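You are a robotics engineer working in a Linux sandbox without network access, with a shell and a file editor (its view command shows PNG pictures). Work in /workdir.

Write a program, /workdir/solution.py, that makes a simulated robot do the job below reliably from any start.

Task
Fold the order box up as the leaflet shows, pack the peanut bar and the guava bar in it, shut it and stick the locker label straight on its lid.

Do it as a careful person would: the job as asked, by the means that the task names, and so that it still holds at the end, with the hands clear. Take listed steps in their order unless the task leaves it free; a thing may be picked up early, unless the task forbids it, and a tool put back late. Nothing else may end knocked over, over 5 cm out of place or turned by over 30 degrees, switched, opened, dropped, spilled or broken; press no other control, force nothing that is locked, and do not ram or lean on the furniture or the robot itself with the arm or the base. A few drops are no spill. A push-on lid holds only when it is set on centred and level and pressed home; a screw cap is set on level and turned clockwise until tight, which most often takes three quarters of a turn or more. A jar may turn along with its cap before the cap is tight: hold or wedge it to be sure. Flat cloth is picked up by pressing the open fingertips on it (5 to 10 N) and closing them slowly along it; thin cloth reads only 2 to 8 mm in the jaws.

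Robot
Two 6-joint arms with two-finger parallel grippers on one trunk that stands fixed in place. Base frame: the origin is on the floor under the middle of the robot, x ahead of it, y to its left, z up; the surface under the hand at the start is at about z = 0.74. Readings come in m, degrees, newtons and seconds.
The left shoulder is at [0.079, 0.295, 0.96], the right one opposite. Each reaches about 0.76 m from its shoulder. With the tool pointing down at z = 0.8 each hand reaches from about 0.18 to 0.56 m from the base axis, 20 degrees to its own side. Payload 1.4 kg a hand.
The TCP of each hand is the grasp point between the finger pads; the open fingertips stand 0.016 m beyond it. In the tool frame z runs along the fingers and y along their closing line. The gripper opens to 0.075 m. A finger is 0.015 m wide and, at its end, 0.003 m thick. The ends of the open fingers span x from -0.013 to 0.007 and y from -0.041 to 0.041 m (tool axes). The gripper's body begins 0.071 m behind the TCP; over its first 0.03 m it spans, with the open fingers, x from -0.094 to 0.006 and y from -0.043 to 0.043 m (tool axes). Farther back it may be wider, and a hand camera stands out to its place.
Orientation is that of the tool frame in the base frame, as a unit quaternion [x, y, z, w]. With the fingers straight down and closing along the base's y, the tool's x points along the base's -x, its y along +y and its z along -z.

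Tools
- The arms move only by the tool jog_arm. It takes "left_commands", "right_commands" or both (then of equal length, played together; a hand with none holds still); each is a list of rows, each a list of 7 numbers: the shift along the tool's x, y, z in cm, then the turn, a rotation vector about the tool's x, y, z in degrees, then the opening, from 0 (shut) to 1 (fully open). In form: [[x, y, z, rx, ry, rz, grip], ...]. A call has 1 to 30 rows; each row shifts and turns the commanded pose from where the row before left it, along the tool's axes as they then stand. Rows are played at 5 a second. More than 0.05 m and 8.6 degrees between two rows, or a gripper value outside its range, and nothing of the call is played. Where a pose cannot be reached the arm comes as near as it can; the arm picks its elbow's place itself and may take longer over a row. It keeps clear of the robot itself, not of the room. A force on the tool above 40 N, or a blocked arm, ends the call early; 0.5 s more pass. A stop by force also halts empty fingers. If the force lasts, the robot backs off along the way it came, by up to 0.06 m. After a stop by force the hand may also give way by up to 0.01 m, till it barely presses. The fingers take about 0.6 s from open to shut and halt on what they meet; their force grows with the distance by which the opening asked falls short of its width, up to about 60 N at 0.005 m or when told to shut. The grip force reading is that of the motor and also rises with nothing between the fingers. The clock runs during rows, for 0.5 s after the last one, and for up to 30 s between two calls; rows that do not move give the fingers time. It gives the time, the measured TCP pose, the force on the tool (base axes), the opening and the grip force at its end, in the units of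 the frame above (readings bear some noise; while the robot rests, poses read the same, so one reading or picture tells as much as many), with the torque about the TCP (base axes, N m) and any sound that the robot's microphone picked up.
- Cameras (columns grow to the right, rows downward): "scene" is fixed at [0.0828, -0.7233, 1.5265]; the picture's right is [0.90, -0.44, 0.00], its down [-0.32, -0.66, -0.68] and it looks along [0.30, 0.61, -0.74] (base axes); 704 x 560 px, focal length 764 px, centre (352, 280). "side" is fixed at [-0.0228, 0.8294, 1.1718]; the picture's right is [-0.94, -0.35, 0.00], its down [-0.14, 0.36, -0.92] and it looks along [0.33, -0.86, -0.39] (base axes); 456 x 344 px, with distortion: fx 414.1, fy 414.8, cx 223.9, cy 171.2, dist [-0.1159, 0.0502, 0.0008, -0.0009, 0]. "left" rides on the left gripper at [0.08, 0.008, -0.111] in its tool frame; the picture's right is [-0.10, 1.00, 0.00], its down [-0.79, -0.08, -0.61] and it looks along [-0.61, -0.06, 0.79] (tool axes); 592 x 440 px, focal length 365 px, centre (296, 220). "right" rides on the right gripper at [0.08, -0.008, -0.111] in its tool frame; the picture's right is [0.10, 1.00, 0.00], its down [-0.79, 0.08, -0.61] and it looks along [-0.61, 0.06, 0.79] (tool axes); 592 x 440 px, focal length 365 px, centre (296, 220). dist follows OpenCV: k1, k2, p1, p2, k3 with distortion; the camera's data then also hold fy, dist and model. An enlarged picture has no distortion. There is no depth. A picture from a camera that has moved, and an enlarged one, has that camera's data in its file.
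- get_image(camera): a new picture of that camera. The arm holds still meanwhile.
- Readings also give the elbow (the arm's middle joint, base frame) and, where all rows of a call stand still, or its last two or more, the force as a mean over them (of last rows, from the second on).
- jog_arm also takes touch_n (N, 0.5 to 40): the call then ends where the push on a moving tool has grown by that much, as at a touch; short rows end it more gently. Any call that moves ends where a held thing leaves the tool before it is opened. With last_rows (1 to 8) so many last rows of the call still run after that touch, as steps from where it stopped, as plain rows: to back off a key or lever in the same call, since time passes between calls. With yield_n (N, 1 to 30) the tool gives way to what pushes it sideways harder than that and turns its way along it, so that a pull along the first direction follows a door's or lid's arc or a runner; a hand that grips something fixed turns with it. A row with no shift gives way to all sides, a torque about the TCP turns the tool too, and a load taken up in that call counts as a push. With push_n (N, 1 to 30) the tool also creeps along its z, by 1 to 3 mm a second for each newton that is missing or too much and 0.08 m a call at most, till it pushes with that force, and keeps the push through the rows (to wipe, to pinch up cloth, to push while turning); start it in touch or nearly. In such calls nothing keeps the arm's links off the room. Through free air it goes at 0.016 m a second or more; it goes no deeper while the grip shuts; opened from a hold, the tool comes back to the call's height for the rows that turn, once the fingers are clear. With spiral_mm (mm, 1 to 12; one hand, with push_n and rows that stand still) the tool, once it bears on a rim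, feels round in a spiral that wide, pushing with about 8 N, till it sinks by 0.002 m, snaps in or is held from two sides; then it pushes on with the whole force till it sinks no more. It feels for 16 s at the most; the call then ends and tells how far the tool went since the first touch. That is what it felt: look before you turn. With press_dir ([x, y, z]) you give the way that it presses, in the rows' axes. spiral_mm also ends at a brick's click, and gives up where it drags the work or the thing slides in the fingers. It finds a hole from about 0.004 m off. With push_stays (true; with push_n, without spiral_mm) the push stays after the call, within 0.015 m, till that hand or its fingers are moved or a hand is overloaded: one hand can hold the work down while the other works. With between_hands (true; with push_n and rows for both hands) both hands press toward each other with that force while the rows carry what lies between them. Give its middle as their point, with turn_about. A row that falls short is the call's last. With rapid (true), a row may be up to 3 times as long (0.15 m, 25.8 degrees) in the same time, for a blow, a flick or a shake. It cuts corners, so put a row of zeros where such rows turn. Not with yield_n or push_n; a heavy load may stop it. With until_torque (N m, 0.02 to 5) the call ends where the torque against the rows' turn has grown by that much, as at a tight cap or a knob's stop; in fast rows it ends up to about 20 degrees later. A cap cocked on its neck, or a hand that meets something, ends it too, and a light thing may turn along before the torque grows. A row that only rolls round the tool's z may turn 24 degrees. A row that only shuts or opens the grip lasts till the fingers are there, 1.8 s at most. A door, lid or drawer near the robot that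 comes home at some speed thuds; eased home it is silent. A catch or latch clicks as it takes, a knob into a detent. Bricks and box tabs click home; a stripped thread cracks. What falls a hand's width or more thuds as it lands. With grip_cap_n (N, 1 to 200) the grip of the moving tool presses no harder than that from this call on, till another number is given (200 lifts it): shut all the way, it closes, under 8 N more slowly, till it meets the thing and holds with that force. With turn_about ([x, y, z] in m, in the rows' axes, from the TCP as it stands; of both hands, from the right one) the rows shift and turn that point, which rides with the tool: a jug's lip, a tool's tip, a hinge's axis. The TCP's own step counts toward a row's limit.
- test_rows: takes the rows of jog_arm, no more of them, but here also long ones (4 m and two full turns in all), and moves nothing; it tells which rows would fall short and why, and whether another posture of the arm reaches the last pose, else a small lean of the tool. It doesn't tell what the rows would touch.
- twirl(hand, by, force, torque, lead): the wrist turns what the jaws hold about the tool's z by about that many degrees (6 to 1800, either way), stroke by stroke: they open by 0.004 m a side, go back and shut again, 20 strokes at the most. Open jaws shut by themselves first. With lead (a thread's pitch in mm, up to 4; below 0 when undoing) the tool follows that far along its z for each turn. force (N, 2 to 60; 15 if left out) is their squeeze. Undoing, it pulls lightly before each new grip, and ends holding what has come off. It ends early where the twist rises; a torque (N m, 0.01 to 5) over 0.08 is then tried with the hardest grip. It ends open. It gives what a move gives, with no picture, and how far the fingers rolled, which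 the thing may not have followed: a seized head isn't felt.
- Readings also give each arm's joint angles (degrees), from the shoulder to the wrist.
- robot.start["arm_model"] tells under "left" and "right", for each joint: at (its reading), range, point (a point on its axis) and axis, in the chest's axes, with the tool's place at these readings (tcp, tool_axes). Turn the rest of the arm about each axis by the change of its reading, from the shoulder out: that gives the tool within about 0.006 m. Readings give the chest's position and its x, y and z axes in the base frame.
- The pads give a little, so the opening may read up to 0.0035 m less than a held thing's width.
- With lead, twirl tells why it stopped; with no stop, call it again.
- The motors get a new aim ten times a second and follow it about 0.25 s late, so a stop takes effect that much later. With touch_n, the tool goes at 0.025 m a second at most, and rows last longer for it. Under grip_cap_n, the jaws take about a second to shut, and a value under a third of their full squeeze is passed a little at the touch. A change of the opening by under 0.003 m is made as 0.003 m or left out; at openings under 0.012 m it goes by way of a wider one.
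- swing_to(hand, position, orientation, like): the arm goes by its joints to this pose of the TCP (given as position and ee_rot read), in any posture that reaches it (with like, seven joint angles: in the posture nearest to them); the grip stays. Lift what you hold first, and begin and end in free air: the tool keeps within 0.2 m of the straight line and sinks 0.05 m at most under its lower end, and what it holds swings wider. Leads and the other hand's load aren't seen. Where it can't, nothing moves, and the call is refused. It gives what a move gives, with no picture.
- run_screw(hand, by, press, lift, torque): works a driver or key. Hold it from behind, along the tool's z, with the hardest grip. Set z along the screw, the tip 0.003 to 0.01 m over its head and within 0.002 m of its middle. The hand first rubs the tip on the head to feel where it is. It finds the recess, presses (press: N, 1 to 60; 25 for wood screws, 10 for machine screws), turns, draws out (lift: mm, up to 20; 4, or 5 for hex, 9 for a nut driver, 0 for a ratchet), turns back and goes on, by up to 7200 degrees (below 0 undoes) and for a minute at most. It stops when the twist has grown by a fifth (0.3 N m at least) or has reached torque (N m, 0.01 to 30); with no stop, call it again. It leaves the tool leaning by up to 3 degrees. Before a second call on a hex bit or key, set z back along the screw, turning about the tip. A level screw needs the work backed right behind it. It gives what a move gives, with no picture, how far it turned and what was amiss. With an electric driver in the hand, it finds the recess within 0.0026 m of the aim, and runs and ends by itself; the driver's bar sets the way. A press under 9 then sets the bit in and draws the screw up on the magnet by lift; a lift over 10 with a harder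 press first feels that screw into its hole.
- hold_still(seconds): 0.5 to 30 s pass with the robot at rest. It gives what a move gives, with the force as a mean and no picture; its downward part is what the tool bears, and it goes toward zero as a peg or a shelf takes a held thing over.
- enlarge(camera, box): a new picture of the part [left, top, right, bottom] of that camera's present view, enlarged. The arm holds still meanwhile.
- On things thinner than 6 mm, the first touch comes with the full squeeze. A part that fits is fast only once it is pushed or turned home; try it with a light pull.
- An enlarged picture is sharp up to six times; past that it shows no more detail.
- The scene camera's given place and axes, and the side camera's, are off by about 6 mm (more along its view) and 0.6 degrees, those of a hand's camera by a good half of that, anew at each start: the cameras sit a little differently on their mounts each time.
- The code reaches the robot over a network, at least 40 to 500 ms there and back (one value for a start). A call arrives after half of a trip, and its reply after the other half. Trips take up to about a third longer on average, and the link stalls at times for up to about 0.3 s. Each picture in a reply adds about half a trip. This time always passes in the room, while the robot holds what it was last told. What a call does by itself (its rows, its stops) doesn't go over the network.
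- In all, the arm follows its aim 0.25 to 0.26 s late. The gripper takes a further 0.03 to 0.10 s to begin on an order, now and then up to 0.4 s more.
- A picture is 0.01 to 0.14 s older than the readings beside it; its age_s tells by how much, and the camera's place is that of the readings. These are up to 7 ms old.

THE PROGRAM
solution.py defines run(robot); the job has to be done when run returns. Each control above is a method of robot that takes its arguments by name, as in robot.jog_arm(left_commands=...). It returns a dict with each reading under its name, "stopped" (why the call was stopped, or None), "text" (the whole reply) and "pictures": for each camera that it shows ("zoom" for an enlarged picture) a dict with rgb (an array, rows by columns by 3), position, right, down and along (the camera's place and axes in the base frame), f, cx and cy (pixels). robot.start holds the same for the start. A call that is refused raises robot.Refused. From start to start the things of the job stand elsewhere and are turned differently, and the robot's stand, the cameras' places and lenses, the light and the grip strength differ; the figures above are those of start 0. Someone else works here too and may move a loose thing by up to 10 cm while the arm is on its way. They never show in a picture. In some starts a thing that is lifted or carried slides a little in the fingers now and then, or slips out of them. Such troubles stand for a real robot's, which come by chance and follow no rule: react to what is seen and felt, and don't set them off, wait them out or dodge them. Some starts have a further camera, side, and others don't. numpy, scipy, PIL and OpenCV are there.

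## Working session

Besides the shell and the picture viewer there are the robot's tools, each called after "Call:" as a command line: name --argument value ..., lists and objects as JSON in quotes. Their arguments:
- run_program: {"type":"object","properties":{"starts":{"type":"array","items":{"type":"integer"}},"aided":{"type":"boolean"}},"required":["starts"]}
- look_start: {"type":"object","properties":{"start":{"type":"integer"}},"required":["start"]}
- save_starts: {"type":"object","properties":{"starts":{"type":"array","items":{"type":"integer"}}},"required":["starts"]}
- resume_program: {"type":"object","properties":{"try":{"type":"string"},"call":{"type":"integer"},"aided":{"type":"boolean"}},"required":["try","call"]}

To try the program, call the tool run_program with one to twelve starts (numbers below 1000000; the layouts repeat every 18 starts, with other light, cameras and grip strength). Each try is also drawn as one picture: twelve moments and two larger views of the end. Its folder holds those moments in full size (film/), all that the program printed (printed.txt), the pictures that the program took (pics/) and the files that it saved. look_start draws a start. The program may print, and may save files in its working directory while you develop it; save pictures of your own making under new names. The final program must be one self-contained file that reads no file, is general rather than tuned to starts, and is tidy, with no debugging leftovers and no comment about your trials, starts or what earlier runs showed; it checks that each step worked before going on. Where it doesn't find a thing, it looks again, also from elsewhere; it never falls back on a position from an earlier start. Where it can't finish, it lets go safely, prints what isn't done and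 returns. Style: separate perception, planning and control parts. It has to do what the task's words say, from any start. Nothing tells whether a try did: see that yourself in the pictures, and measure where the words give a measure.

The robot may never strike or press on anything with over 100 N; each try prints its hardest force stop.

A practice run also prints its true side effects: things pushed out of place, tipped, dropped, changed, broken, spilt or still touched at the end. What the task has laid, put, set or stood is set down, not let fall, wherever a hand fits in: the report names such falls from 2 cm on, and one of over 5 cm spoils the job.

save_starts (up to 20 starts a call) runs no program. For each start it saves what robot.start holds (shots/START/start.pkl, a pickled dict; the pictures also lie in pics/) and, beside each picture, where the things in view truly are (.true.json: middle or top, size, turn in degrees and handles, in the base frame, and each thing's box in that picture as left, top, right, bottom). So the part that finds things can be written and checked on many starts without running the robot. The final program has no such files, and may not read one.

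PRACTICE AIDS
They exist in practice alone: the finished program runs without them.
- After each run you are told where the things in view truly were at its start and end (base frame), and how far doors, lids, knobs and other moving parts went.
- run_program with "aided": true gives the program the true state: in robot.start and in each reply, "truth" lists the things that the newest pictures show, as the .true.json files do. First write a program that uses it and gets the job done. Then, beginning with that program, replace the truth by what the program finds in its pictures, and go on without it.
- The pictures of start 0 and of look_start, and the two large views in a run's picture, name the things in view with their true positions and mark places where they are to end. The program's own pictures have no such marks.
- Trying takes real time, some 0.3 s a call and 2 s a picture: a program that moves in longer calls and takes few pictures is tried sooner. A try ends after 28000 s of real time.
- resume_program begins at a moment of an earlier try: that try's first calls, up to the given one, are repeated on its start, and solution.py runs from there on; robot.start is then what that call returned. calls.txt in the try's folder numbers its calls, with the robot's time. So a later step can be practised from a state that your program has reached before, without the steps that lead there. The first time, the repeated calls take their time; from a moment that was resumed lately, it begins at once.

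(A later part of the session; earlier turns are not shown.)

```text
truly, parts that move: order box left front ear turns from 90 (shut) to 0 (open) degrees: -0 at the start, -32.4 to 154.2 on the way, 89.5 at the end; order box right front ear turns from 90 (shut) to 0 (open) degrees: -0 at the start, -32.4 to 152.2 on the way, 89.5 at the end; order box left wall top turns from 90 (shut) to 0 (open) degrees: 0 at the start, -0.2 to 98.8 on the way, 87.8 at the end; order box left inner wall turns from 90 (shut) to 0 (open) degrees: 0 at the start, 0 to 110 on the way, 91.5 at the end; order box left outer wall turns from 90 (shut) to 0 (open) degrees: -0 at the start, -0 to 90.4 on the way, 89.5 at the end; order box front wall turns from 90 (shut) to 0 (open) degrees: 0 at the start, 0 to 147.9 on the way, 89.2 at the end; order box right inner wall turns from 90 (shut) to 0 (open) degrees: 0 at the start, 0 to 99.3 on the way, 88.3 at the end; order box right wall top turns from 90 (shut) to 0 (open) degrees: 0 at the start, -0.2 to 96.8 on the way, 91 at the end

start 106: the program ran to its end; ended at 1403 s after 979 calls; force stops 0; side effects: none; picture: runs/107_start106/film.png
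truly, at the start (base frame, m): order box middle [0.251, 0.02, 0.741], turned -64.0 degrees; peanut bar middle [0.29, 0.287, 0.748], turned -146.0 degrees; order box inside top [0.254, 0.021, 0.743], turned -64.0 degrees; guava bar middle [0.431, 0.333, 0.748], turned -130.0 degrees; locker label middle [0.474, -0.346, 0.815], turned -51.0 degrees; order box right wall top middle [0.319, -0.119, 0.741], turned to 0.0 degrees (shut 90.0, open 0.0); order box right outer wall middle [0.305, -0.09, 0.741], turned to -0.0 degrees (shut 90.0, open 0.0); order box right inner wall middle [0.333, -0.148, 0.741], turned to 0.0 degrees (shut 90.0, open 0.0); order box right back ear middle [0.377, -0.046, 0.741], turned to 0.0 degrees (shut 90.0, open 0.0); order box right front ear middle [0.226, -0.121, 0.741], turned to -0.0 degrees (shut 90.0, open 0.0); order box left back ear middle [0.275, 0.16, 0.741], turned to 0.0 degrees (shut 90.0, open 0.0); order box left lid wing middle [0.357, 0.188, 0.741], turned to 0.0 degrees (shut 90.0, open 0.0); order box left outer wall middle [0.196, 0.129, 0.741], turned to -0.0 degrees (shut 90.0, open 0.0); order box back wall middle [0.327, 0.058, 0.741], turned to -0.0 degrees (shut 90.0, open 0.0); order box front wall middle [0.174, -0.018, 0.741], turned to 0.0 degrees (shut 90.0, open 0.0); order box left wall top middle [0.182, 0.158, 0.741], turned to 0.0 degrees (shut 90.0, open 0.0)
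truly, at the end (base frame, m): order box middle [0.395, 0.042, 0.741], turned -60.0 degrees; peanut bar middle [0.41, 0.014, 0.751], turned -60.0 degrees; order box inside top [0.399, 0.044, 0.743], turned -60.0 degrees; guava bar middle [0.382, 0.071, 0.751], turned -60.0 degrees; locker label middle [0.396, 0.045, 0.799], turned -62.0 degrees; order box left wall top middle [0.351, 0.12, 0.8], turned to 88.1 degrees (shut 90.0, open 0.0); order box left back ear middle [0.378, 0.136, 0.769], turned to 89.5 degrees (shut 90.0, open 0.0); order box left outer wall middle [0.349, 0.123, 0.771], turned to 89.5 degrees (shut 90.0, open 0.0); order box left inner wall middle [0.353, 0.117, 0.771], turned to 91.2 degrees (shut 90.0, open 0.0); order box left lid wing middle [0.356, 0.111, 0.776], turned to 96.5 degrees (shut 90.0, open 0.0); order box left front ear middle [0.323, 0.105, 0.77], turned to 89.5 degrees (shut 90.0, open 0.0); order box right front ear middle [0.412, -0.052, 0.77], turned to 89.5 degrees (shut 90.0, open 0.0); order box right wall top middle [0.44, -0.037, 0.8], turned to 89.0 degrees (shut 90.0, open 0.0); order box front wall middle [0.346, 0.014, 0.77], turned to 89.2 degrees (shut 90.0, open 0.0); order box tuck flap middle [0.348, 0.015, 0.769], turned to 88.4 degrees (shut 90.0, open 0.0); order box right lid wing middle [0.435, -0.028, 0.776], turned to 95.2 degrees (shut 90.0, open 0.0)
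truly, parts that move: order box right wall top turns from 90 (shut) to 0 (open) degrees: 0 at the start, 0 to 97.1 on the way, 89 at the end; order box right outer wall turns from 90 (shut) to 0 (open) degrees: -0 at the start, -0 to 90.4 on the way, 89.5 at the end; order box right inner wall turns from 90 (shut) to 0 (open) degrees: 0 at the start, 0 to 108.9 on the way, 90.3 at the end; order box right back ear turns from 90 (shut) to 0 (open) degrees: 0 at the start, -31.2 to 155.7 on the way, 89.5 at the end; order box right front ear turns from 90 (shut) to 0 (open) degrees: -0 at the start, -28 to 152.6 on the way, 89.5 at the end; order box left back ear turns from 90 (shut) to 0 (open) degrees: 0 at the start, -31.2 to 157.3 on the way, 89.5 at the end; order box left lid wing turns from 90 (shut) to 0 (open) degrees: 0 at the start, 0 to 162.7 on the way, 96.5 at the end; order box left outer wall turns from 90 (shut) to 0 (open) degrees: -0 at the start, -0 to 90.4 on the way, 89.5 at the end

start 109: the program ran to its end; ended at 1570 s after 869 calls; force stops 0; side effects: none; picture: runs/107_start109/film.png
truly, at the start (base frame, m): order box middle [0.265, 0.152, 0.741], turned -100.0 degrees; peanut bar middle [0.433, 0.394, 0.748], turned -55.0 degrees; order box inside top [0.269, 0.151, 0.743], turned -100.0 degrees; guava bar middle [0.232, 0.493, 0.748], turned -31.0 degrees; locker label middle [0.44, -0.245, 0.815], turned -91.0 degrees; order box right outer wall middle [0.243, 0.032, 0.741], turned to -0.0 degrees (shut 90.0, open 0.0); order box right wall top middle [0.237, 0.0, 0.741], turned to 0.0 degrees (shut 90.0, open 0.0); order box right inner wall middle [0.232, -0.032, 0.741], turned to 0.0 degrees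 (shut 90.0, open 0.0); order box right back ear middle [0.327, 0.024, 0.741], turned to 0.0 degrees (shut 90.0, open 0.0); order box right front ear middle [0.162, 0.054, 0.741], turned to -0.0 degrees (shut 90.0, open 0.0); order box back wall middle [0.35, 0.137, 0.741], turned to -0.0 degrees (shut 90.0, open 0.0); order box left inner wall middle [0.299, 0.336, 0.741], turned to 0.0 degrees (shut 90.0, open 0.0); order box front wall middle [0.181, 0.167, 0.741], turned to 0.0 degrees (shut 90.0, open 0.0); order box left wall top middle [0.293, 0.304, 0.741], turned to 0.0 degrees (shut 90.0, open 0.0); order box right lid wing middle [0.414, 0.02, 0.741], turned to 0.0 degrees (shut 90.0, open 0.0); order box left outer wall middle [0.287, 0.273, 0.741], turned to -0.0 degrees (shut 90.0, open 0.0)
truly, at the end (base frame, m): order box middle [0.381, 0.105, 0.741], turned -91.0 degrees; peanut bar middle [0.387, 0.074, 0.751], turned -91.0 degrees; order box inside top [0.385, 0.105, 0.743], turned -91.0 degrees; guava bar middle [0.382, 0.139, 0.751], turned -91.0 degrees; locker label middle [0.383, 0.104, 0.799], turned -93.0 degrees; order box left wall top middle [0.383, 0.195, 0.8], turned to 89.7 degrees (shut 90.0, open 0.0); order box left front ear middle [0.351, 0.196, 0.77], turned to 89.5 degrees (shut 90.0, open 0.0); label feeder middle [0.5, -0.246, 0.777], turned -91.0 degrees; order box left outer wall middle [0.383, 0.198, 0.771], turned to 89.5 degrees (shut 90.0, open 0.0); order box left lid wing middle [0.383, 0.185, 0.776], turned to 95.6 degrees (shut 90.0, open 0.0); order box left inner wall middle [0.383, 0.191, 0.771], turned to 89.6 degrees (shut 90.0, open 0.0); order box front wall middle [0.325, 0.106, 0.77], turned to 89.2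 degrees (shut 90.0, open 0.0); order box tuck flap middle [0.328, 0.106, 0.769], turned to 88.3 degrees (shut 90.0, open 0.0); order box left back ear middle [0.414, 0.194, 0.769], turned to 89.5 degrees (shut 90.0, open 0.0); order box lid middle [0.382, 0.105, 0.797], turned to 91.2 degrees (shut 90.0, open 0.0); order box right wall top middle [0.38, 0.015, 0.8], turned to 88.5 degrees (shut 90.0, open 0.0)
truly, parts that move: order box right outer wall turns from 90 (shut) to 0 (open) degrees: -0 at the start, -0 to 90.4 on the way, 89.5 at the end; order box right wall top turns from 90 (shut) to 0 (open) degrees: 0 at the start, -0.2 to 98.3 on the way, 88.5 at the end; order box right inner wall turns from 90 (shut) to 0 (open) degrees: 0 at the start, 0 to 109.4 on the way, 90.8 at the end; order box right back ear turns from 90 (shut) to 0 (open) degrees: 0 at the start, -28.5 to 163.2 on the way, 89.5 at the end; order box right front ear turns from 90 (shut) to 0 (open) degrees: -0 at the start, -39.7 to 149.4 on the way, 89.5 at the end; order box back wall turns from 90 (shut) to 0 (open) degrees: -0 at the start, -0 to 148.3 on the way, 91.2 at the end; order box left inner wall turns from 90 (shut) to 0 (open) degrees: 0 at the start, 0 to 102.9 on the way, 89.6 at the end; order box front wall turns from 90 (shut) to 0 (open) degrees: 0 at the start, 0 to 149.5 on the way, 89.2 at the end

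start 110: the program ran to its end; ended at 1591 s after 1130 calls; force stops 0; side effects: none; picture: runs/107_start110/film.png
truly, at the start (base frame, m): order box middle [0.505, -0.015, 0.741], turned 50.0 degrees; peanut bar middle [0.351, 0.287, 0.748], turned -108.0 degrees; order box inside top [0.502, -0.013, 0.743], turned 50.0 degrees; guava bar middle [0.509, 0.317, 0.748], turned 155.0 degrees; locker label middle [0.495, -0.291, 0.815], turned -90.0 degrees; order box left back ear middle [0.367, -0.049, 0.741], turned to 0.0 degrees (shut 90.0, open 0.0); order box tuck flap middle [0.314, 0.146, 0.741], turned to -0.0 degrees (shut 90.0, open 0.0); order box left lid wing middle [0.308, 0.016, 0.741], turned to 0.0 degrees (shut 90.0, open 0.0); order box right lid wing middle [0.441, 0.174, 0.741], turned to 0.0 degrees (shut 90.0, open 0.0); order box left wall top middle [0.405, -0.134, 0.741], turned to 0.0 degrees (shut 90.0, open 0.0); order box lid middle [0.376, 0.094, 0.741], turned to -0.0 degrees (shut 90.0, open 0.0); order box left inner wall middle [0.385, -0.158, 0.741], turned to 0.0 degrees (shut 90.0, open 0.0); order box left outer wall middle [0.426, -0.109, 0.741], turned to -0.0 degrees (shut 90.0, open 0.0); order box back wall middle [0.44, 0.04, 0.741], turned to -0.0 degrees (shut 90.0, open 0.0); order box right back ear middle [0.515, 0.127, 0.741], turned to 0.0 degrees (shut 90.0, open 0.0); order box left front ear middle [0.495, -0.157, 0.741], turned to -0.0 degrees (shut 90.0, open 0.0)
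truly, at the end (base frame, m): order box middle [0.431, 0.07, 0.741], turned -93.0 degrees; peanut bar middle [0.426, 0.038, 0.751], turned -94.0 degrees; order box inside top [0.435, 0.069, 0.743], turned -93.0 degrees; guava bar middle [0.428, 0.105, 0.751], turned 86.0 degrees; locker label middle [0.429, 0.072, 0.799], turned -94.0 degrees; order box left wall top middle [0.436, 0.16, 0.8], turned to 87.6 degrees (shut 90.0, open 0.0); order box left front ear middle [0.404, 0.162, 0.769], turned to 89.5 degrees (shut 90.0, open 0.0); order box left outer wall middle [0.436, 0.163, 0.771], turned to 89.5 degrees (shut 90.0, open 0.0); order box left inner wall middle [0.436, 0.156, 0.771], turned to 91.7 degrees (shut 90.0, open 0.0); order box left lid wing middle [0.436, 0.15, 0.776], turned to 93.6 degrees (shut 90.0, open 0.0); label feeder middle [0.555, -0.291, 0.777], turned -90.0 degrees; order box left back ear middle [0.467, 0.158, 0.769], turned to 89.5 degrees (shut 90.0, open 0.0); order box right wall top middle [0.426, -0.02, 0.799], turned to 92.4 degrees (shut 90.0, open 0.0); order box right outer wall middle [0.425, -0.024, 0.771], turned to 89.5 degrees (shut 90.0, open 0.0); order box right front ear middle [0.394, -0.018, 0.769], turned to 89.5 degrees (shut 90.0, open 0.0); order box right inner wall middle [0.426, -0.017, 0.771], turned to 86.9 degrees (shut 90.0, open 0.0)
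truly, parts that move: order box left back ear turns from 90 (shut) to 0 (open) degrees: 0 at the start, -25.4 to 151 on the way, 89.5 at the end; order box tuck flap turns from 90 (shut) to 0 (open) degrees: -0 at the start, -0 to 134.5 on the way, 88.3 at the end; order box left lid wing turns from 90 (shut) to 0 (open) degrees: 0 at the start, -0.5 to 157 on the way, 93.6 at the end; order box right lid wing turns from 90 (shut) to 0 (open) degrees: 0 at the start, 0 to 160.7 on the way, 95.8 at the end; order box left wall top turns from 90 (shut) to 0 (open) degrees: 0 at the start, -0.3 to 99.2 on the way, 87.6 at the end; order box lid turns from 90 (shut) to 0 (open) degrees: -0 at the start, -4.4 to 91.2 on the way, 91.2 at the end; order box left inner wall turns from 90 (shut) to 0 (open) degrees: 0 at the start, 0 to 109.4 on the way, 91.7 at the end; order box left outer wall turns from 90 (shut) to 0 (open) degrees: -0 at the start, -0 to 90.4 on the way, 89.5 at the end

start 113: the program ran to its end; ended at 1368 s after 790 calls; force stops 0; side effects: none; picture: runs/107_start113/film.png
truly, at the start (base frame, m): order box middle [0.343, 0.112, 0.741], turned -90.0 degrees; peanut bar middle [0.304, 0.381, 0.748], turned -28.0 degrees; order box inside top [0.347, 0.112, 0.743], turned -90.0 degrees; guava bar middle [0.4, 0.425, 0.748], turned -176.0 degrees; locker label middle [0.49, -0.283, 0.815], turned -78.0 degrees; order box right front ear middle [0.259, -0.003, 0.741], turned to -0.0 degrees (shut 90.0, open 0.0); order box right outer wall middle [0.344, -0.01, 0.741], turned to -0.0 degrees (shut 90.0, open 0.0); order box right wall top middle [0.344, -0.043, 0.741], turned to 0.0 degrees (shut 90.0, open 0.0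); order box right inner wall middle [0.344, -0.074, 0.741], turned to 0.0 degrees (shut 90.0, open 0.0); order box front wall middle [0.257, 0.112, 0.741], turned to 0.0 degrees (shut 90.0, open 0.0); order box left wall top middle [0.341, 0.267, 0.741], turned to 0.0 degrees (shut 90.0, open 0.0); order box left front ear middle [0.258, 0.226, 0.741], turned to -0.0 degrees (shut 90.0, open 0.0); order box left outer wall middle [0.342, 0.235, 0.741], turned to -0.0 degrees (shut 90.0, open 0.0); order box left inner wall middle [0.341, 0.299, 0.741], turned to 0.0 degrees (shut 90.0, open 0.0); order box right back ear middle [0.428, -0.002, 0.741], turned to 0.0 degrees (shut 90.0, open 0.0); order box left back ear middle [0.426, 0.228, 0.741], turned to 0.0 degrees (shut 90.0, open 0.0)
truly, at the end (base frame, m): order box middle [0.38, 0.059, 0.741], turned -87.0 degrees; peanut bar middle [0.386, 0.029, 0.751], turned -87.0 degrees; order box inside top [0.384, 0.06, 0.743], turned -87.0 degrees; guava bar middle [0.386, 0.092, 0.751], turned 93.0 degrees; locker label middle [0.382, 0.057, 0.799], turned -87.0 degrees; label feeder middle [0.549, -0.271, 0.777], turned -78.0 degrees; order box left wall top middle [0.376, 0.149, 0.8], turned to 86.9 degrees (shut 90.0, open 0.0); order box left front ear middle [0.344, 0.148, 0.77], turned to 89.5 degrees (shut 90.0, open 0.0); order box right wall top middle [0.385, -0.031, 0.8], turned to 88.8 degrees (shut 90.0, open 0.0); order box left outer wall middle [0.375, 0.153, 0.771], turned to 89.5 degrees (shut 90.0, open 0.0); order box left inner wall middle [0.376, 0.146, 0.771], turned to 92.4 degrees (shut 90.0, open 0.0); order box left lid wing middle [0.376, 0.139, 0.776], turned to 95.8 degrees (shut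 90.0, open 0.0); order box right outer wall middle [0.385, -0.034, 0.771], turned to 89.5 degrees (shut 90.0, open 0.0); order box right front ear middle [0.353, -0.032, 0.77], turned to 89.5 degrees (shut 90.0, open 0.0); order box right inner wall middle [0.385, -0.027, 0.771], turned to 90.5 degrees (shut 90.0, open 0.0); order box right lid wing middle [0.385, -0.02, 0.776], turned to 96.1 degrees (shut 90.0, open 0.0)
truly, parts that move: order box right front ear turns from 90 (shut) to 0 (open) degrees: -0 at the start, -29.5 to 154.5 on the way, 89.5 at the end; order box right outer wall turns from 90 (shut) to 0 (open) degrees: -0 at the start, -0 to 90.4 on the way, 89.5 at the end; order box right wall top turns from 90 (shut) to 0 (open) degrees: 0 at the start, -0.1 to 90 on the way, 88.8 at the end; order box right inner wall turns from 90 (shut) to 0 (open) degrees: 0 at the start, 0 to 109.5 on the way, 90.5 at the end; order box front wall turns from 90 (shut) to 0 (open) degrees: 0 at the start, 0 to 147.3 on the way, 89.2 at the end; order box left wall top turns from 90 (shut) to 0 (open) degrees: 0 at the start, -0.3 to 94.6 on the way, 86.9 at the end; order box left front ear turns from 90 (shut) to 0 (open) degrees: -0 at the start, -29.5 to 156.4 on the way, 89.5 at the end; order box left outer wall turns from 90 (shut) to 0 (open) degrees: -0 at the start, -0 to 90.5 on the way, 89.5 at the end

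start 116: the program ran to its end; ended at 394 s after 184 calls; force stops 0; side effects: ob box back is still touched; picture: runs/107_start116/film.png
truly, at the start (base frame, m): order box middle [0.255, 0.04, 0.741], turned -97.0 degrees; peanut bar middle [0.293, 0.349, 0.748], turned -24.0 degrees; order box inside top [0.259, 0.039, 0.743], turned -97.0 degrees; guava bar middle [0.476, 0.243, 0.748], turned 57.0 degrees; locker label middle [0.448, -0.336, 0.815], turned -70.0 degrees; order box left inner wall middle [0.278, 0.225, 0.741], turned to 0.0 degrees (shut 90.0, open 0.0); order box left wall top middle [0.274, 0.193, 0.741], turned to 0.0 degrees (shut 90.0, open 0.0); order box right outer wall middle [0.24, -0.082, 0.741], turned to -0.0 degrees (shut 90.0, open 0.0); order box right back ear middle [0.324, -0.085, 0.741], turned to 0.0 degrees (shut 90.0, open 0.0); order box left outer wall middle [0.27, 0.161, 0.741], turned to -0.0 degrees (shut 90.0, open 0.0); order box right wall top middle [0.236, -0.114, 0.741], turned to 0.0 degrees (shut 90.0, open 0.0); order box left back ear middle [0.353, 0.143, 0.741], turned to 0.0 degrees (shut 90.0, open 0.0); order box back wall middle [0.34, 0.029, 0.741], turned to -0.0 degrees (shut 90.0, open 0.0); order box right inner wall middle [0.232, -0.146, 0.741], turned to 0.0 degrees (shut 90.0, open 0.0); order box right front ear middle [0.157, -0.064, 0.741], turned to -0.0 degrees (shut 90.0, open 0.0); order box left front ear middle [0.186, 0.164, 0.741], turned to -0.0 degrees (shut 90.0, open 0.0)
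truly, at the end (base frame, m): order box middle [0.335, 0.005, 0.742], turned -114.0 degrees; peanut bar middle [0.293, 0.349, 0.748], turned -24.0 degrees; order box inside top [0.339, 0.003, 0.743], turned -114.0 degrees; guava bar middle [0.439, 0.336, 0.748], turned 90.0 degrees; locker label middle [0.448, -0.336, 0.815], turned -70.0 degrees; order box back wall middle [0.413, -0.03, 0.741], turned to -0.0 degrees (shut 90.0, open 0.0); order box lid middle [0.49, -0.065, 0.741], turned to 0.0 degrees (shut 90.0, open 0.0); order box front wall middle [0.257, 0.04, 0.742], turned to -0.0 degrees (shut 90.0, open 0.0); order box left front ear middle [0.305, 0.144, 0.742], turned to 0.0 degrees (shut 90.0, open 0.0); order box left back ear middle [0.459, 0.075, 0.742], turned to 0.1 degrees (shut 90.0, open 0.0); order box left lid wing middle [0.533, 0.029, 0.742], turned to 0.1 degrees (shut 90.0, open 0.0); order box left outer wall middle [0.385, 0.117, 0.742], turned to 0.0 degrees (shut 90.0, open 0.0); order box tuck flap middle [0.563, -0.097, 0.742], turned to -0.0 degrees (shut 90.0, open 0.0); order box right back ear middle [0.365, -0.134, 0.742], turned to 0.0 degrees (shut 90.0, open 0.0); order box right lid wing middle [0.448, -0.159, 0.742], turned to 0.0 degrees (shut 90.0, open 0.0); order box left wall top middle [0.398, 0.146, 0.742], turned to -0.0 degrees (shut 90.0, open 0.0)
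truly, parts that move: order box left inner wall turns from 90 (shut) to 0 (open) degrees: 0 at the start, 0 to 0 on the way, 0 at the end; order box left wall top turns from 90 (shut) to 0 (open) degrees: 0 at the start, 0 to 0 on the way, -0 at the end; order box right outer wall turns from 90 (shut) to 0 (open) degrees: -0 at the start, -0 to -0 on the way, 0 at the end; order box right back ear turns from 90 (shut) to 0 (open) degrees: 0 at the start, 0 to 0 on the way, 0 at the end; order box left outer wall turns from 90 (shut) to 0 (open) degrees: -0 at the start, -0 to 0.2 on the way, 0 at the end; order box right wall top turns from 90 (shut) to 0 (open) degrees: 0 at the start, -0.1 to 0 on the way, -0 at the end; order box left back ear turns from 90 (shut) to 0 (open) degrees: 0 at the start, 0 to 0.1 on the way, 0.1 at the end; order box back wall turns from 90 (shut) to 0 (open) degrees: -0 at the start, -0 to -0 on the way, -0 at the end

start 117: the program ran to its end; ended at 1435 s after 957 calls; force stops 0; side effects: none; picture: runs/107_start117/film.png
truly, at the start (base frame, m): order box middle [0.279, 0.074, 0.741], turned -80.0 degrees; peanut bar middle [0.357, 0.291, 0.748], turned 128.0 degrees; order box inside top [0.283, 0.074, 0.743], turned -80.0 degrees; guava bar middle [0.491, 0.35, 0.748], turned -134.0 degrees; locker label middle [0.355, -0.359, 0.815], turned -107.0 degrees; order box right outer wall middle [0.302, -0.047, 0.741], turned to -0.0 degrees (shut 90.0, open 0.0); order box right front ear middle [0.218, -0.054, 0.741], turned to -0.0 degrees (shut 90.0, open 0.0); order box right wall top middle [0.308, -0.079, 0.741], turned to 0.0 degrees (shut 90.0, open 0.0); order box right inner wall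 middle [0.313, -0.11, 0.741], turned to 0.0 degrees (shut 90.0, open 0.0); order box front wall middle [0.196, 0.058, 0.741], turned to 0.0 degrees (shut 90.0, open 0.0); order box right back ear middle [0.383, -0.024, 0.741], turned to 0.0 degrees (shut 90.0, open 0.0); order box back wall middle [0.364, 0.089, 0.741], turned to -0.0 degrees (shut 90.0, open 0.0); order box left outer wall middle [0.257, 0.194, 0.741], turned to -0.0 degrees (shut 90.0, open 0.0); order box left wall top middle [0.251, 0.226, 0.741], turned to 0.0 degrees (shut 90.0, open 0.0); order box left back ear middle [0.341, 0.202, 0.741], turned to 0.0 degrees (shut 90.0, open 0.0); order box left inner wall middle [0.246, 0.257, 0.741], turned to 0.0 degrees (shut 90.0, open 0.0)
truly, at the end (base frame, m): order box middle [0.435, 0.04, 0.741], turned -89.0 degrees; peanut bar middle [0.43, 0.015, 0.751], turned 89.0 degrees; order box inside top [0.439, 0.04, 0.743], turned -89.0 degrees; guava bar middle [0.43, 0.082, 0.751], turned -90.0 degrees; locker label middle [0.435, 0.039, 0.799], turned -92.0 degrees; label feeder middle [0.412, -0.376, 0.777], turned -107.0 degrees; order box left wall top middle [0.433, 0.13, 0.8], turned to 86.8 degrees (shut 90.0, open 0.0); order box right wall top middle [0.436, -0.05, 0.8], turned to 89.3 degrees (shut 90.0, open 0.0); order box left front ear middle [0.401, 0.13, 0.77], turned to 89.5 degrees (shut 90.0, open 0.0); order box left outer wall middle [0.433, 0.134, 0.771], turned to 89.5 degrees (shut 90.0, open 0.0); order box right front ear middle [0.404, -0.05, 0.77], turned to 89.5 degrees (shut 90.0, open 0.0); order box right outer wall middle [0.436, -0.053, 0.771], turned to 89.5 degrees (shut 90.0, open 0.0); order box left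 inner wall middle [0.433, 0.127, 0.771], turned to 92.5 degrees (shut 90.0, open 0.0); order box left lid wing middle [0.434, 0.12, 0.776], turned to 96.6 degrees (shut 90.0, open 0.0); order box right inner wall middle [0.436, -0.046, 0.771], turned to 90.0 degrees (shut 90.0, open 0.0); order box right lid wing middle [0.436, -0.039, 0.776], turned to 96.7 degrees (shut 90.0, open 0.0)
truly, parts that move: order box right outer wall turns from 90 (shut) to 0 (open) degrees: -0 at the start, -0 to 90.5 on the way, 89.5 at the end; order box right front ear turns from 90 (shut) to 0 (open) degrees: -0 at the start, -33 to 153.2 on the way, 89.5 at the end; order box right wall top turns from 90 (shut) to 0 (open) degrees: 0 at the start, -0.3 to 98.6 on the way, 89.3 at the end; order box right inner wall turns from 90 (shut) to 0 (open) degrees: 0 at the start, 0 to 108 on the way, 90 at the end; order box front wall turns from 90 (shut) to 0 (open) degrees: 0 at the start, 0 to 148 on the way, 89.2 at the end; order box right back ear turns from 90 (shut) to 0 (open) degrees: 0 at the start, -26.5 to 155.7 on the way, 89.5 at the end; order box back wall turns from 90 (shut) to 0 (open) degrees: -0 at the start, -0 to 147.1 on the way, 91.2 at the end; order box left outer wall turns from 90 (shut) to 0 (open) degrees: -0 at the start, -0 to 90.6 on the way, 89.5 at the end

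start 118: the program ran to its end; ended at 1197 s after 690 calls; force stops 0; side effects: ob guava broken; ob guava is still touched; picture: runs/107_start118/film.png
truly, at the start (base frame, m): order box middle [0.33, 0.119, 0.741], turned -85.0 degrees; peanut bar middle [0.372, 0.364, 0.748], turned -136.0 degrees; order box inside top [0.334, 0.12, 0.743], turned -85.0 degrees; guava bar middle [0.349, 0.477, 0.748], turned -62.0 degrees; locker label middle [0.383, -0.28, 0.815], turned -60.0 degrees; order box left wall top middle [0.316, 0.274, 0.742], turned to 0.0 degrees (shut 90.0, open 0.0); order box right front ear middle [0.255, -0.002, 0.742], turned to 0.0 degrees (shut 90.0, open 0.0); order box left inner wall middle [0.314, 0.305, 0.742], turned to 0.0 degrees (shut 90.0, open 0.0); order box left outer wall middle [0.319, 0.241, 0.742], turned to -0.0 degrees (shut 90.0, open 0.0); order box left front ear middle [0.236, 0.227, 0.742], turned to -0.0 degrees (shut 90.0, open 0.0); order box right outer wall middle [0.34, -0.003, 0.742], turned to 0.0 degrees (shut 90.0, open 0.0); order box front wall middle [0.245, 0.112, 0.742], turned to 0.0 degrees (shut 90.0, open 0.0); order box right wall top middle [0.343, -0.035, 0.742], turned to 0.0 degrees (shut 90.0, open 0.0); order box left back ear middle [0.404, 0.241, 0.742], turned to 0.0 degrees (shut 90.0, open 0.0); order box right inner wall middle [0.345, -0.067, 0.742], turned to 0.0 degrees (shut 90.0, open 0.0); order box right back ear middle [0.423, 0.012, 0.741], turned to 0.0 degrees (shut 90.0, open 0.0)
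truly, at the end (base frame, m): order box middle [0.377, 0.107, 0.741], turned -90.0 degrees; peanut bar middle [0.38, 0.078, 0.751], turned -90.0 degrees; order box inside top [0.381, 0.107, 0.743], turned -90.0 degrees; guava bar middle [0.403, 0.471, 0.748], turned -88.0 degrees; locker label middle [0.383, -0.28, 0.815], turned -60.0 degrees; label feeder middle [0.435, -0.249, 0.777], turned -60.0 degrees; order box right lid wing middle [0.434, 0.004, 0.855], turned to 0.1 degrees (shut 90.0, open 0.0); order box left outer wall middle [0.377, 0.201, 0.771], turned to 89.5 degrees (shut 90.0, open 0.0); order box left back ear middle [0.409, 0.198, 0.769], turned to 89.5 degrees (shut 90.0, open 0.0); order box left lid wing middle [0.434, 0.211, 0.855], turned to 0.2 degrees (shut 90.0, open 0.0); order box left wall top middle [0.377, 0.198, 0.8], turned to 89.9 degrees (shut 90.0, open 0.0); order box left inner wall middle [0.377, 0.194, 0.771], turned to 89.4 degrees (shut 90.0, open 0.0); order box left front ear middle [0.345, 0.198, 0.769], turned to 89.5 degrees (shut 90.0, open 0.0); order box right wall top middle [0.377, 0.017, 0.8], turned to 89.6 degrees (shut 90.0, open 0.0); order box right outer wall middle [0.377, 0.014, 0.771], turned to 89.5 degrees (shut 90.0, open 0.0); order box right back ear middle [0.409, 0.017, 0.769], turned to 89.5 degrees (shut 90.0, open 0.0)
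truly, parts that move: order box left wall top turns from 90 (shut) to 0 (open) degrees: 0 at the start, -0.3 to 98.1 on the way, 89.9 at the end; order box right front ear turns from 90 (shut) to 0 (open) degrees: 0 at the start, -34.9 to 152.6 on the way, 89.5 at the end; order box left inner wall turns from 90 (shut) to 0 (open) degrees: 0 at the start, -0.1 to 99.4 on the way, 89.4 at the end; order box left outer wall turns from 90 (shut) to 0 (open) degrees: -0 at the start, -0 to 90.4 on the way, 89.5 at the end; order box left front ear turns from 90 (shut) to 0 (open) degrees: -0 at the start, -34.9 to 153.7 on the way, 89.5 at the end; order box right outer wall turns from 90 (shut) to 0 (open) degrees: 0 at the start, 0 to 90.4 on the way, 89.5 at the end; order box front wall turns from 90 (shut) to 0 (open) degrees: 0 at the start, 0 to 148.4 on the way, 89.4 at the end; order box right wall top turns from 90 (shut) to 0 (open) degrees: 0 at the start, -0.1 to 98.5 on the way, 89.6 at the end

start 120: the program ran to its end; ended at 462 s after 214 calls; force stops 0; side effects: none; picture: runs/107_start120/film.png
truly, at the start (base frame, m): order box middle [0.401, 0.138, 0.741], turned -79.0 degrees; peanut bar middle [0.453, 0.428, 0.748], turned 72.0 degrees; order box inside top [0.405, 0.139, 0.743], turned -79.0 degrees; guava bar middle [0.572, 0.396, 0.748], turned 25.0 degrees; locker label middle [0.559, -0.233, 0.815], turned -71.0 degrees; order box left wall top middle [0.371, 0.29, 0.741], turned to 0.0 degrees (shut 90.0, open 0.0); order box left inner wall middle [0.364, 0.321, 0.741], turned to 0.0 degrees (shut 90.0, open 0.0); order box left outer wall middle [0.377, 0.258, 0.741], turned to -0.0 degrees (shut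 90.0, open 0.0); order box left front ear middle [0.296, 0.234, 0.741], turned to -0.0 degrees (shut 90.0, open 0.0); order box right front ear middle [0.341, 0.009, 0.741], turned to -0.0 degrees (shut 90.0, open 0.0); order box left back ear middle [0.461, 0.267, 0.741], turned to 0.0 degrees (shut 90.0, open 0.0); order box front wall middle [0.318, 0.121, 0.741], turned to 0.0 degrees (shut 90.0, open 0.0); order box right outer wall middle [0.425, 0.018, 0.741], turned to -0.0 degrees (shut 90.0, open 0.0); order box right wall top middle [0.432, -0.014, 0.741], turned to 0.0 degrees (shut 90.0, open 0.0); order box right inner wall middle [0.438, -0.045, 0.741], turned to 0.0 degrees (shut 90.0, open 0.0); order box back wall middle [0.485, 0.155, 0.741], turned to -0.0 degrees (shut 90.0, open 0.0)
truly, at the end (base frame, m): order box middle [0.382, 0.042, 0.766], turned -90.0 degrees; peanut bar middle [0.453, 0.428, 0.748], turned 72.0 degrees; order box inside top [0.387, 0.042, 0.765], turned -90.0 degrees; guava bar middle [0.572, 0.396, 0.748], turned 25.0 degrees; locker label middle [0.559, -0.233, 0.815], turned -71.0 degrees; order box right inner wall middle [0.383, -0.145, 0.766], turned to 0.0 degrees (shut 90.0, open 0.0); order box left front ear middle [0.336, 0.156, 0.817], turned to -13.5 degrees (shut 90.0, open 0.0); order box right front ear middle [0.337, -0.072, 0.817], turned to -13.5 degrees (shut 90.0, open 0.0); order box right wall top middle [0.383, -0.113, 0.766], turned to -0.0 degrees (shut 90.0, open 0.0); order box left inner wall middle [0.382, 0.229, 0.766], turned to 0.0 degrees (shut 90.0, open 0.0); order box right outer wall middle [0.383, -0.081, 0.766], turned to 0.0 degrees (shut 90.0, open 0.0); order box left wall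 top middle [0.382, 0.197, 0.766], turned to -0.0 degrees (shut 90.0, open 0.0); order box left outer wall middle [0.382, 0.165, 0.766], turned to 0.0 degrees (shut 90.0, open 0.0); order box right back ear middle [0.461, -0.073, 0.742], turned to 0.7 degrees (shut 90.0, open 0.0); order box front wall middle [0.342, 0.042, 0.816], turned to 87.6 degrees (shut 90.0, open 0.0); order box left back ear middle [0.461, 0.157, 0.742], turned to 0.0 degrees (shut 90.0, open 0.0)
truly, parts that move: order box left wall top turns from 90 (shut) to 0 (open) degrees: 0 at the start, 0 to 0 on the way, -0 at the end; order box left inner wall turns from 90 (shut) to 0 (open) degrees: 0 at the start, 0 to 0 on the way, 0 at the end; order box left outer wall turns from 90 (shut) to 0 (open) degrees: -0 at the start, -0 to -0 on the way, 0 at the end; order box left front ear turns from 90 (shut) to 0 (open) degrees: -0 at the start, -28.4 to -0 on the way, -13.5 at the end; order box right front ear turns from 90 (shut) to 0 (open) degrees: -0 at the start, -28.4 to -0 on the way, -13.5 at the end; order box left back ear turns from 90 (shut) to 0 (open) degrees: 0 at the start, 0 to 0 on the way, 0 at the end; order box front wall turns from 90 (shut) to 0 (open) degrees: 0 at the start, 0 to 147 on the way, 87.6 at the end; order box right outer wall turns from 90 (shut) to 0 (open) degrees: -0 at the start, -0 to 0.8 on the way, 0 at the end

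start 125: the program ran to its end; ended at 1442 s after 921 calls; force stops 1, the hardest at 40 N; side effects: none; picture: runs/107_start125/film.png
truly, at the start (base frame, m): order box middle [0.329, 0.022, 0.741], turned -93.0 degrees; peanut bar middle [0.217, 0.393, 0.748], turned 100.0 degrees; order box inside top [0.333, 0.022, 0.743], turned -93.0 degrees; guava bar middle [0.435, 0.34, 0.748], turned 19.0 degrees; locker label middle [0.405, -0.236, 0.815], turned -94.0 degrees; order box right front ear middle [0.238, -0.088, 0.741], turned to -0.0 degrees (shut 90.0, open 0.0); order box right outer wall middle [0.322, -0.1, 0.741], turned to -0.0 degrees (shut 90.0, open 0.0); order box front wall middle [0.244, 0.027, 0.741], turned to 0.0 degrees (shut 90.0, open 0.0); order box left inner wall middle [0.341, 0.208, 0.741], turned to 0.0 degrees (shut 90.0, open 0.0); order box right wall top middle [0.32, -0.133, 0.741], turned to 0.0 degrees (shut 90.0, open 0.0); order box left wall top middle [0.339, 0.177, 0.741], turned to 0.0 degrees (shut 90.0, open 0.0); order box right inner wall middle [0.318, -0.164, 0.741], turned to 0.0 degrees (shut 90.0, open 0.0); order box right back ear middle [0.406, -0.098, 0.741], turned to 0.0 degrees (shut 90.0, open 0.0); order box left outer wall middle [0.337, 0.144, 0.741], turned to -0.0 degrees (shut 90.0, open 0.0); order box back wall middle [0.415, 0.017, 0.741], turned to -0.0 degrees (shut 90.0, open 0.0); order box left front ear middle [0.252, 0.142, 0.741], turned to -0.0 degrees (shut 90.0, open 0.0)
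truly, at the end (base frame, m): order box middle [0.388, 0.103, 0.741], turned -91.0 degrees; order box inside top [0.392, 0.103, 0.743], turned -91.0 degrees; guava bar middle [0.385, 0.137, 0.751], turned 89.0 degrees; locker label middle [0.387, 0.1, 0.799], turned -90.0 degrees; label feeder middle [0.465, -0.24, 0.777], turned -94.0 degrees; order box left wall top middle [0.389, 0.193, 0.8], turned to 89.6 degrees (shut 90.0, open 0.0); order box left outer wall middle [0.389, 0.197, 0.771], turned to 89.5 degrees (shut 90.0, open 0.0); order box left front ear middle [0.357, 0.194, 0.77], turned to 89.5 degrees (shut 90.0, open 0.0); order box left inner wall middle [0.389, 0.19, 0.771], turned to 89.7 degrees (shut 90.0, open 0.0); order box left lid wing middle [0.389, 0.183, 0.776], turned to 95.4 degrees (shut 90.0, open 0.0); order box left back ear middle [0.42, 0.193, 0.769], turned to 89.5 degrees (shut 90.0, open 0.0); order box lid middle [0.388, 0.103, 0.797], turned to 91.2 degrees (shut 90.0, open 0.0); order box front wall middle [0.331, 0.104, 0.77], turned to 89.2 degrees (shut 90.0, open 0.0); order box tuck flap middle [0.334, 0.104, 0.769], turned to 88.4 degrees (shut 90.0, open 0.0); order box back wall middle [0.444, 0.103, 0.771], turned to 91.2 degrees (shut 90.0, open 0.0); order box right wall top middle [0.387, 0.013, 0.8], turned to 90.5 degrees (shut 90.0, open 0.0)
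truly, parts that move: order box right front ear turns from 90 (shut) to 0 (open) degrees: -0 at the start, -35.5 to 152.6 on the way, 89.5 at the end; order box right outer wall turns from 90 (shut) to 0 (open) degrees: -0 at the start, -0 to 90.5 on the way, 89.5 at the end; order box front wall turns from 90 (shut) to 0 (open) degrees: 0 at the start, 0 to 148.6 on the way, 89.2 at the end; order box left inner wall turns from 90 (shut) to 0 (open) degrees: 0 at the start, 0 to 100 on the way, 89.7 at the end; order box right wall top turns from 90 (shut) to 0 (open) degrees: 0 at the start, -0.1 to 94.6 on the way, 90.5 at the end; order box left wall top turns from 90 (shut) to 0 (open) degrees: 0 at the start, -0.2 to 98.1 on the way, 89.6 at the end; order box right inner wall turns from 90 (shut) to 0 (open) degrees: 0 at the start, 0 to 99.4 on the way, 88.8 at the end; order box right back ear turns from 90 (shut) to 0 (open) degrees: 0 at the start, -27.8 to 154.3 on the way, 89.5 at the end
```

```bash
cd /workdir; python3 sm.py 107 30 30 | cut -c1-520; for s in 116 120; do echo S$s; tail -22 runs/107_start$s/log.txt | cut -c1-200; done
```

```text
S94: DONE; FINAL label -1,0,57 yaw -1 tilt 2 lw=96 rw=95; 1607s real 2551 cpu 68 pics 371
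S103: DONE; FINAL label -3,0,57 yaw 0 tilt 2 lw=95 lt=87 rw=94; 1493s real 2413 cpu 78 pics 464
S105: **19@811 SABOTAGE; DONE; FINAL label -1,-1,57 yaw -2 tilt 2 lw=96 rw=96; 1388s real 2314 cpu 81 pics 461
S106: **12@491 the box can't be held there; DONE; FINAL label 2,2,57 yaw -2 tilt 3 lw=96 rw=95; 1402s real 2394 cpu 108 pics 493
S109: DONE; FINAL label 2,-1,57 yaw -2 tilt 2 lw=96; 1567s real 2498 cpu 73 pics 389
S110: **12@509 the box can't be held there; **12@619 the tabs didn't click into their slots; **14@792 the peanut bar isn't in the fingers; **19@1010 SABOTAGE; DONE; FINAL label -2,2,57 yaw -1 tilt 2 lw=94 ri=87; 1590s real 2602 cpu 105 pics 569
S113: **13@514 the tabs didn't click into their slots; DONE; FINAL label 2,-2,57 yaw 0 tilt 2 lw=96 lt=87 rw=96; 1366s real 2263 cpu 74 pics 362
S116: **1@84 the guava bar isn't in the fingers; **1@152 the finger slipped off the front edge; **1@184 the finger slipped off the front edge; **1@184 EXC; 391s real 538 cpu 70 pics 89
S117: **14@627 the peanut bar isn't in the fingers; **19@830 SABOTAGE; DONE; FINAL label 0,-1,57 yaw -3 tilt 2 lw=97 lt=87 rw=97; 1433s real 2381 cpu 89 pics 481
S118: **15@636 the guava bar isn't in the fingers; **15@663 the guava bar isn't in the fingers; **15@690 the guava bar isn't in the fingers; **15@690 EXC; 1196s real 1827 cpu 63 pics 290
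S120: **2@214 EXC; 455s real 752 cpu 66 pics 124
S125: **15@639 the guava bar isn't in the fingers; **19@822 the tuck flap isn't bent far enough; DONE; FINAL label -1,-3,57 yaw 1 tilt 2 lw=95; 1441s real 2393 cpu 88 pics 408
S116
99 195s    spot scene guava bar 441,335,-30.6 E0.2,1.2,-0.6 z1
99 195s  # bar_shifts L ((0, 0), 0.4399999999999999, 0.3400000000000001) c0.6 
101 201s    spot left guava bar 443,335,-30.4 E1.9,1.1,-0.5 z-5
113 226s    spot scene guava bar 436,339,0.1 E0.4,0.9,0.0 z1
116 226s  # slide_blank L ((35, 185), 0, (0, 0)) c0.6 
116 226s  #  beside R ((35, -185), 40, (0, 0)) c0.7 
124 246s    look 0.94 box 305,33,-18.3
124 246s  # slide_blank L ((-35, 185), 0, (0, 0)) c0.5 
124 246s  #  beside R ((35, -185), -40, (0, 0)) c0.7 
131 260s    look 0.99 box 313,32,-20.5
131 260s  # slide_blank L ((-35, 185), 0, (0, 0)) c0.5 
131 260s  #  beside R ((35, -185), 40, (0, 0)) c0.7 
138 274s    look 0.98 box 318,31,-22.0
138 274s  # first_folds L (70, 1, 8) c3.6 shelf:14@3 | hold R (100, 75, 1.5) c0.7 
152 308s   FAIL the finger slipped off the front edge ['break_creases']
162 326s  # slide_blank L ((-35, 185), 0, (0, 0)) c0.5 
162 326s  #  beside R ((35, -185), -40, (0, 0)) c0.7 
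169 358s    look 0.97 box 332,6,-24.0
169 358s  # first_folds L (50, 1, 8) c1.7  | hold R (100, 40, 1.5) c0.4 
184 391s   FAIL the finger slipped off the front edge ['break_creases']
184 391s EXC Failure('the finger slipped off the front edge') [('attempt', 2524), ('break_creases', 2645), ('expect', 2475)]
184 391s end real 538 cpu 70 pics 89
S120
104 226s    look 0.92 box 386,42,0.1 bottom=0 front=44 back=25?
104 226s == 2 front wall (real 372 cpu 20)
104 226s  # front_wall_folds L (-60, (-12, 25), 40) c0.5  | hold R (25, -50, 1.5, 90) c0.0 
116 251s    look 0.96 front=138 lfe=-6 rfe=-6
120 255s    look 0.97 front=140 lfe=-12 rfe=-12
124 259s    look 0.97 front=144 lfe=-21 rfe=-21
128 262s    look 0.96 front=147 lfe=-28 rfe=-28
140 292s    look 0.51 TILT25 bottom=25(!0) front=87(!133) back=0? lfe=-13 lt=-0(!14) rfe=-13(!-30) ro=0(!5) rt=-0(!14)
146 292s    look 0.52 TILT25 bottom=25(!0) front=87(!135) lt=-0(!12) rfe=-13(!-30) rt=-0(!18)
146 292s  # front_wall_folds L (-120, (-12, 25), 40) c0.0  | hold R (25, -100, 1.5, 90) c0.0 
149 326s    look 0.61 TILT25 bottom=25(!0) front=87(!137) lt=13? rfe=-13(!-31) rt=-0(!19)
153 335s    look 0.96 bottom=0 back=24 lt=-0 rfe=-13(!-30)
158 342s    look 0.98 rfe=-13(!-3)
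162 347s    look 0.97 rfe=-13(!0)
166 351s    look 0.97 rfe=-13(!-7)
183 390s    look 0.96 front=70
186 390s  # front_wall_folds L (60, (-12, 25), 40) c0.1  | hold R (25, -50, 1.5, 90) c0.0 
198 419s    look 0.96 front=143 lfe=-20 rfe=-20(!-1)
202 424s    look 0.96 front=147 lfe=-28 rfe=-28(!-18)
214 455s    look 0.51 TILT25 bottom=25(!0) front=88(!132) back=0? lfe=-14(!-7) lt=-0(!14) rfe=-14(!-24) ro=0(!7) rt=-0(!14)
214 455s EXC Failure("it didn't hold") [('attempt', 2525), ('expect', 2475)]
214 455s end real 752 cpu 66 pics 124
```

```bash
cd /workdir && grep -h "# first_folds" runs/107_start*/log.txt | cut -c1-110; grep "^1 1[4-8][0-9] " runs/107_start116/trace.txt | cut -c1-140 | grep -v "^1 16"; echo; grep -A24 "== 15" runs/107_start118/log.txt | cut -c1-170; grep "^15 " runs/107_start118/trace.txt | cut -c1-110 | head -24
```

```text
127 197s  # first_folds L (70, 1, 0) c3.7 ARM:14@25 | hold R (100, 40, 1.5) c0.4 
109 166s  # first_folds L (-50, 1, 0) c3.3  | hold R (100, -75, 1.5) c0.4  margin3
132 199s  # first_folds L (70, 1, 8) c1.9  | hold R (100, 40, 1.5) c0.2 
119 207s  # first_folds R (-70, -1, 8) c2.3  margin8 | hold L (100, -75, 1.5) c0.7 
151 202s  # first_folds R (-50, -1, 0) c1.0  | hold L (100, -40, 1.5) c0.4 
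81 131s  # first_folds L (50, 1, 0) c2.8 ARM:15@25 | hold R (100, 40, 1.5) c0.4 
138 274s  # first_folds L (70, 1, 8) c3.6 shelf:14@3 | hold R (100, 75, 1.5) c0.7 
169 358s  # first_folds L (50, 1, 8) c1.7  | hold R (100, 40, 1.5) c0.4 
94 152s  # first_folds L (50, 1, 8) c3.1 ARM:15@25 | hold R (100, 40, 1.5) c0.4 
99 165s  # first_folds L (50, 1, 0) c3.3 ARM:13@25 | hold R (100, 40, 1.5) c0.4 
72 138s  # first_folds L (-30, 1, 0) c3.0 ARM:13@25 | hold R (100, -40, 1.5) c0.4 
122 203s  # first_folds L (50, 1, 0) c2.6 ARM:16@25 | hold R (100, 40, 1.5) c0.4 
95 182s  # first_folds L (50, 1, 0) c2.4 ARM:16@25 | hold R (100, 40, 1.5) c0.4 
1 143 r11 |R 98,72,-2 e-3,-2,-6 p0,0,-18 f0,-0,-17 F-5,-3,20 o0
1 147 r4 |L -97,70,10 e-1,1,2 p0,0,0 f0,0,-2 F2,-0,3 o57 |R 97,73,-2 e-3,-2,-6 p0,0,-18 f0,-0,-17 F-4,-2,20 o0
1 148 r26 |L -22,56,90 e43,-32,19 p6,-3,-2 f1,-0,-3 F-1,-1,-5 o54 |R 94,74,-2 e-6,1,-6 p-3,1,-18 f-2,0,-17 F-1,-1,19 o0
1 149 r18 |L -92,69,35 e2,-2,2 p0,0,0 f-0,0,-1 F-5,3,1 o54 |R 97,73,-2 e-3,-1,-6 p0,0,-18 f1,-0,-17 F-0,-0,18 o0
1 153 r1 |L -94,70,37 e-1,1,1 p0,0,0 f0,0,-1 F3,-1,-2 o54 |R 96,73,-2 e-3,-1,-6 p0,0,-18 f1,-0,-17 F-0,-1,20 o0
1 154 r4 |L -92,70,37 e0,0,2 p0,0,0 f0,0,-1 F2,-2,-3 o69
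1 155 r1 |L -92,70,37 e0,0,2 p0,0,0 f0,0,-1 F1,-1,-3 o69
1 156 r8 |L -93,69,99 e-1,-0,3 p0,0,0 f0,0,-2 F0,2,-4 o69 |R 96,73,-2 e-3,-1,-6 p0,0,-18 f1,-0,-17 F-1,-1,19 o0
1 157 r9 |R 99,78,51 e1,2,8 p0,0,0 f0,1,-2 F4,2,-4 o0
1 174 r11 |R 99,37,0 e-2,-2,-5 p0,0,-18 f0,-0,-17 F2,-2,20 o0
1 178 r4 |L -98,51,9 e-2,2,1 p0,0,0 f0,-0,-1 F1,-0,3 o54 |R 99,38,0 e-2,-2,-5 p0,0,-18 f0,-0,-17 F-1,-1,20 o0
1 179 r2 |L -97,50,8 e-1,0,0 p0,0,0 f0,0,-1 F-2,3,3 o54
1 180 r26 |L -23,39,90 e42,-31,20 p6,-3,-2 f0,-0,-2 F-2,-0,-4 o54 |R 98,38,0 e-3,-1,-5 p-3,1,-18 f-3,1,-17 F-3,-5,22 o0
1 181 r18 |L -92,49,36 e2,-2,3 p0,0,0 f-0,0,-1 F-4,3,1 o54 |R 99,38,0 e-2,-2,-5 p0,0,-18 f0,-0,-17 F-2,-2,20 o0

617 1092s == 15 packing the guava bar (real 1742 cpu 61)
618 1092s    spot scene guava bar 405,462,0.4 E-0.8,1.1,-0.2 z0
618 1092s  # bar_packs L (-36, 0) c3.1 lfe:4@11 lt:1@11 li:1@11
620 1097s    spot left guava bar 409,462,0.2 E3.8,0.7,-0.4 z-0
636 1121s   FAIL the guava bar isn't in the fingers ['pack', 'carry_bar']
636 1121s  #  far rest left -0.1
642 1132s    regain left 5,-0,6 
647 1133s    spot scene guava bar 405,466,0.3 E-0.4,0.7,-0.3 z1
647 1133s  # bar_packs L (-30, 0) c3.8 lid:4@8 lw:4@11 lt:3@11 li:3@11
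649 1137s    spot left guava bar 407,465,0.3 E1.4,0.3,-0.3 z-1
663 1159s   FAIL the guava bar isn't in the fingers ['pack', 'carry_bar']
663 1159s  #  far rest left -0.1
672 1168s    spot scene guava bar 405,467,0.3 E-0.6,1.0,-0.3 z1
672 1168s  # bar_packs L (-36, 0) c3.9 lfe:4@11 lt:2@11 li:1@11
674 1172s    spot left guava bar 416,466,0.4 E10.3,-0.1,-0.2 z-6
674 1172s  # bar_packs L (-36, 0) c3.9 lfe:4@11 lt:2@11 li:1@11
676 1174s    spot left guava bar 418,467,0.5 E11.8,0.7,-0.1 z-6
690 1196s   FAIL the guava bar isn't in the fingers ['pack', 'carry_bar']
690 1196s EXC Failure("the guava bar isn't in the fingers") [('attempt', 2524), ('pack', 2769), ('carry_bar', 2724), ('expect', 2475)]
690 1196s end real 1827 cpu 63 pics 290
15 621 r8 |L 12,359,29 e1,2,3 p0,0,0 f3,0,-4 F-4,-2,2 o72
15 622 r2 |L 13,358,28 e3,0,2 p0,0,0 f3,0,-3 F1,0,3 o72
15 623 r2 |L 13,357,27 e2,0,2 p0,0,0 f3,0,-4 F0,-0,4 o72
15 624 r6 |L 27,361,9 e2,3,4 p0,0,0 f3,0,-4 F-5,-1,4 o72
15 625 r2 |L 30,362,11 e5,5,5 p0,0,0 f2,0,-3 F-5,-1,3 o56
15 626 r4 |L 30,362,10 e5,5,5 p0,0,0 f2,-0,-3 F-6,-2,3 o50
15 627 r2 |L 30,363,10 e4,5,5 p0,0,0 f2,-0,-3 F-0,0,0 o57
15 628 r1 |L 30,363,10 e4,5,5 p0,0,0 f2,-0,-3 F0,-0,-1 o57
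15 629 r4 |L 30,362,10 e5,5,5 p0,0,0 f2,-0,-3 F-1,1,0 o50
15 630 r2 |L 30,363,10 e4,6,5 p0,0,0 f2,-0,-3 F0,-1,1 o57
15 631 r1 |L 30,363,10 e4,6,5 p0,0,0 f2,-0,-3 F0,-1,-0 o57
15 632 r4 |L 30,363,10 e4,6,5 p0,0,0 f2,-0,-3 F0,-0,-1 o48
15 633 r2 |L 30,362,10 e5,5,5 p0,0,0 f2,-0,-3 F-1,-0,-1 o57
15 634 r1 |L 30,362,10 e5,5,5 p0,0,0 f2,-0,-3 F0,0,0 o57
15 635 r4 |L 30,362,10 e5,5,5 p0,0,0 f2,-0,-3 F-0,1,1 o48
15 636 r2 |L 30,362,28 e5,5,7 p0,0,0 f4,-0,-5 F-1,1,-4 o48
15 637 r2 |L 33,365,33 e3,3,5 p0,0,0 f3,0,-4 F-1,1,-5 o48
15 638 r4 |L 32,366,32 e1,3,4 p0,0,0 f3,0,-4 F-0,-1,-0 o64
15 639 r1 |L 32,366,32 e1,3,4 p0,0,0 f3,0,-4 F-0,0,-0 o64
15 640 r8 |L -1,362,81 e4,1,5 p0,0,0 f2,0,-3 F5,2,-2 o64
15 650 r8 |L 9,363,25 e0,1,-1 p0,0,0 f-0,-0,1 F-5,-1,2 o72
15 651 r6 |L 22,362,5 e1,0,0 p0,0,0 f0,-0,0 F-5,-2,2 o72
15 652 r2 |L 27,365,6 e5,3,2 p0,0,0 f-0,-0,1 F-4,-0,2 o56
15 653 r4 |L 27,365,6 e5,3,2 p0,0,0 f-0,-0,1 F-3,-1,3 o50
```

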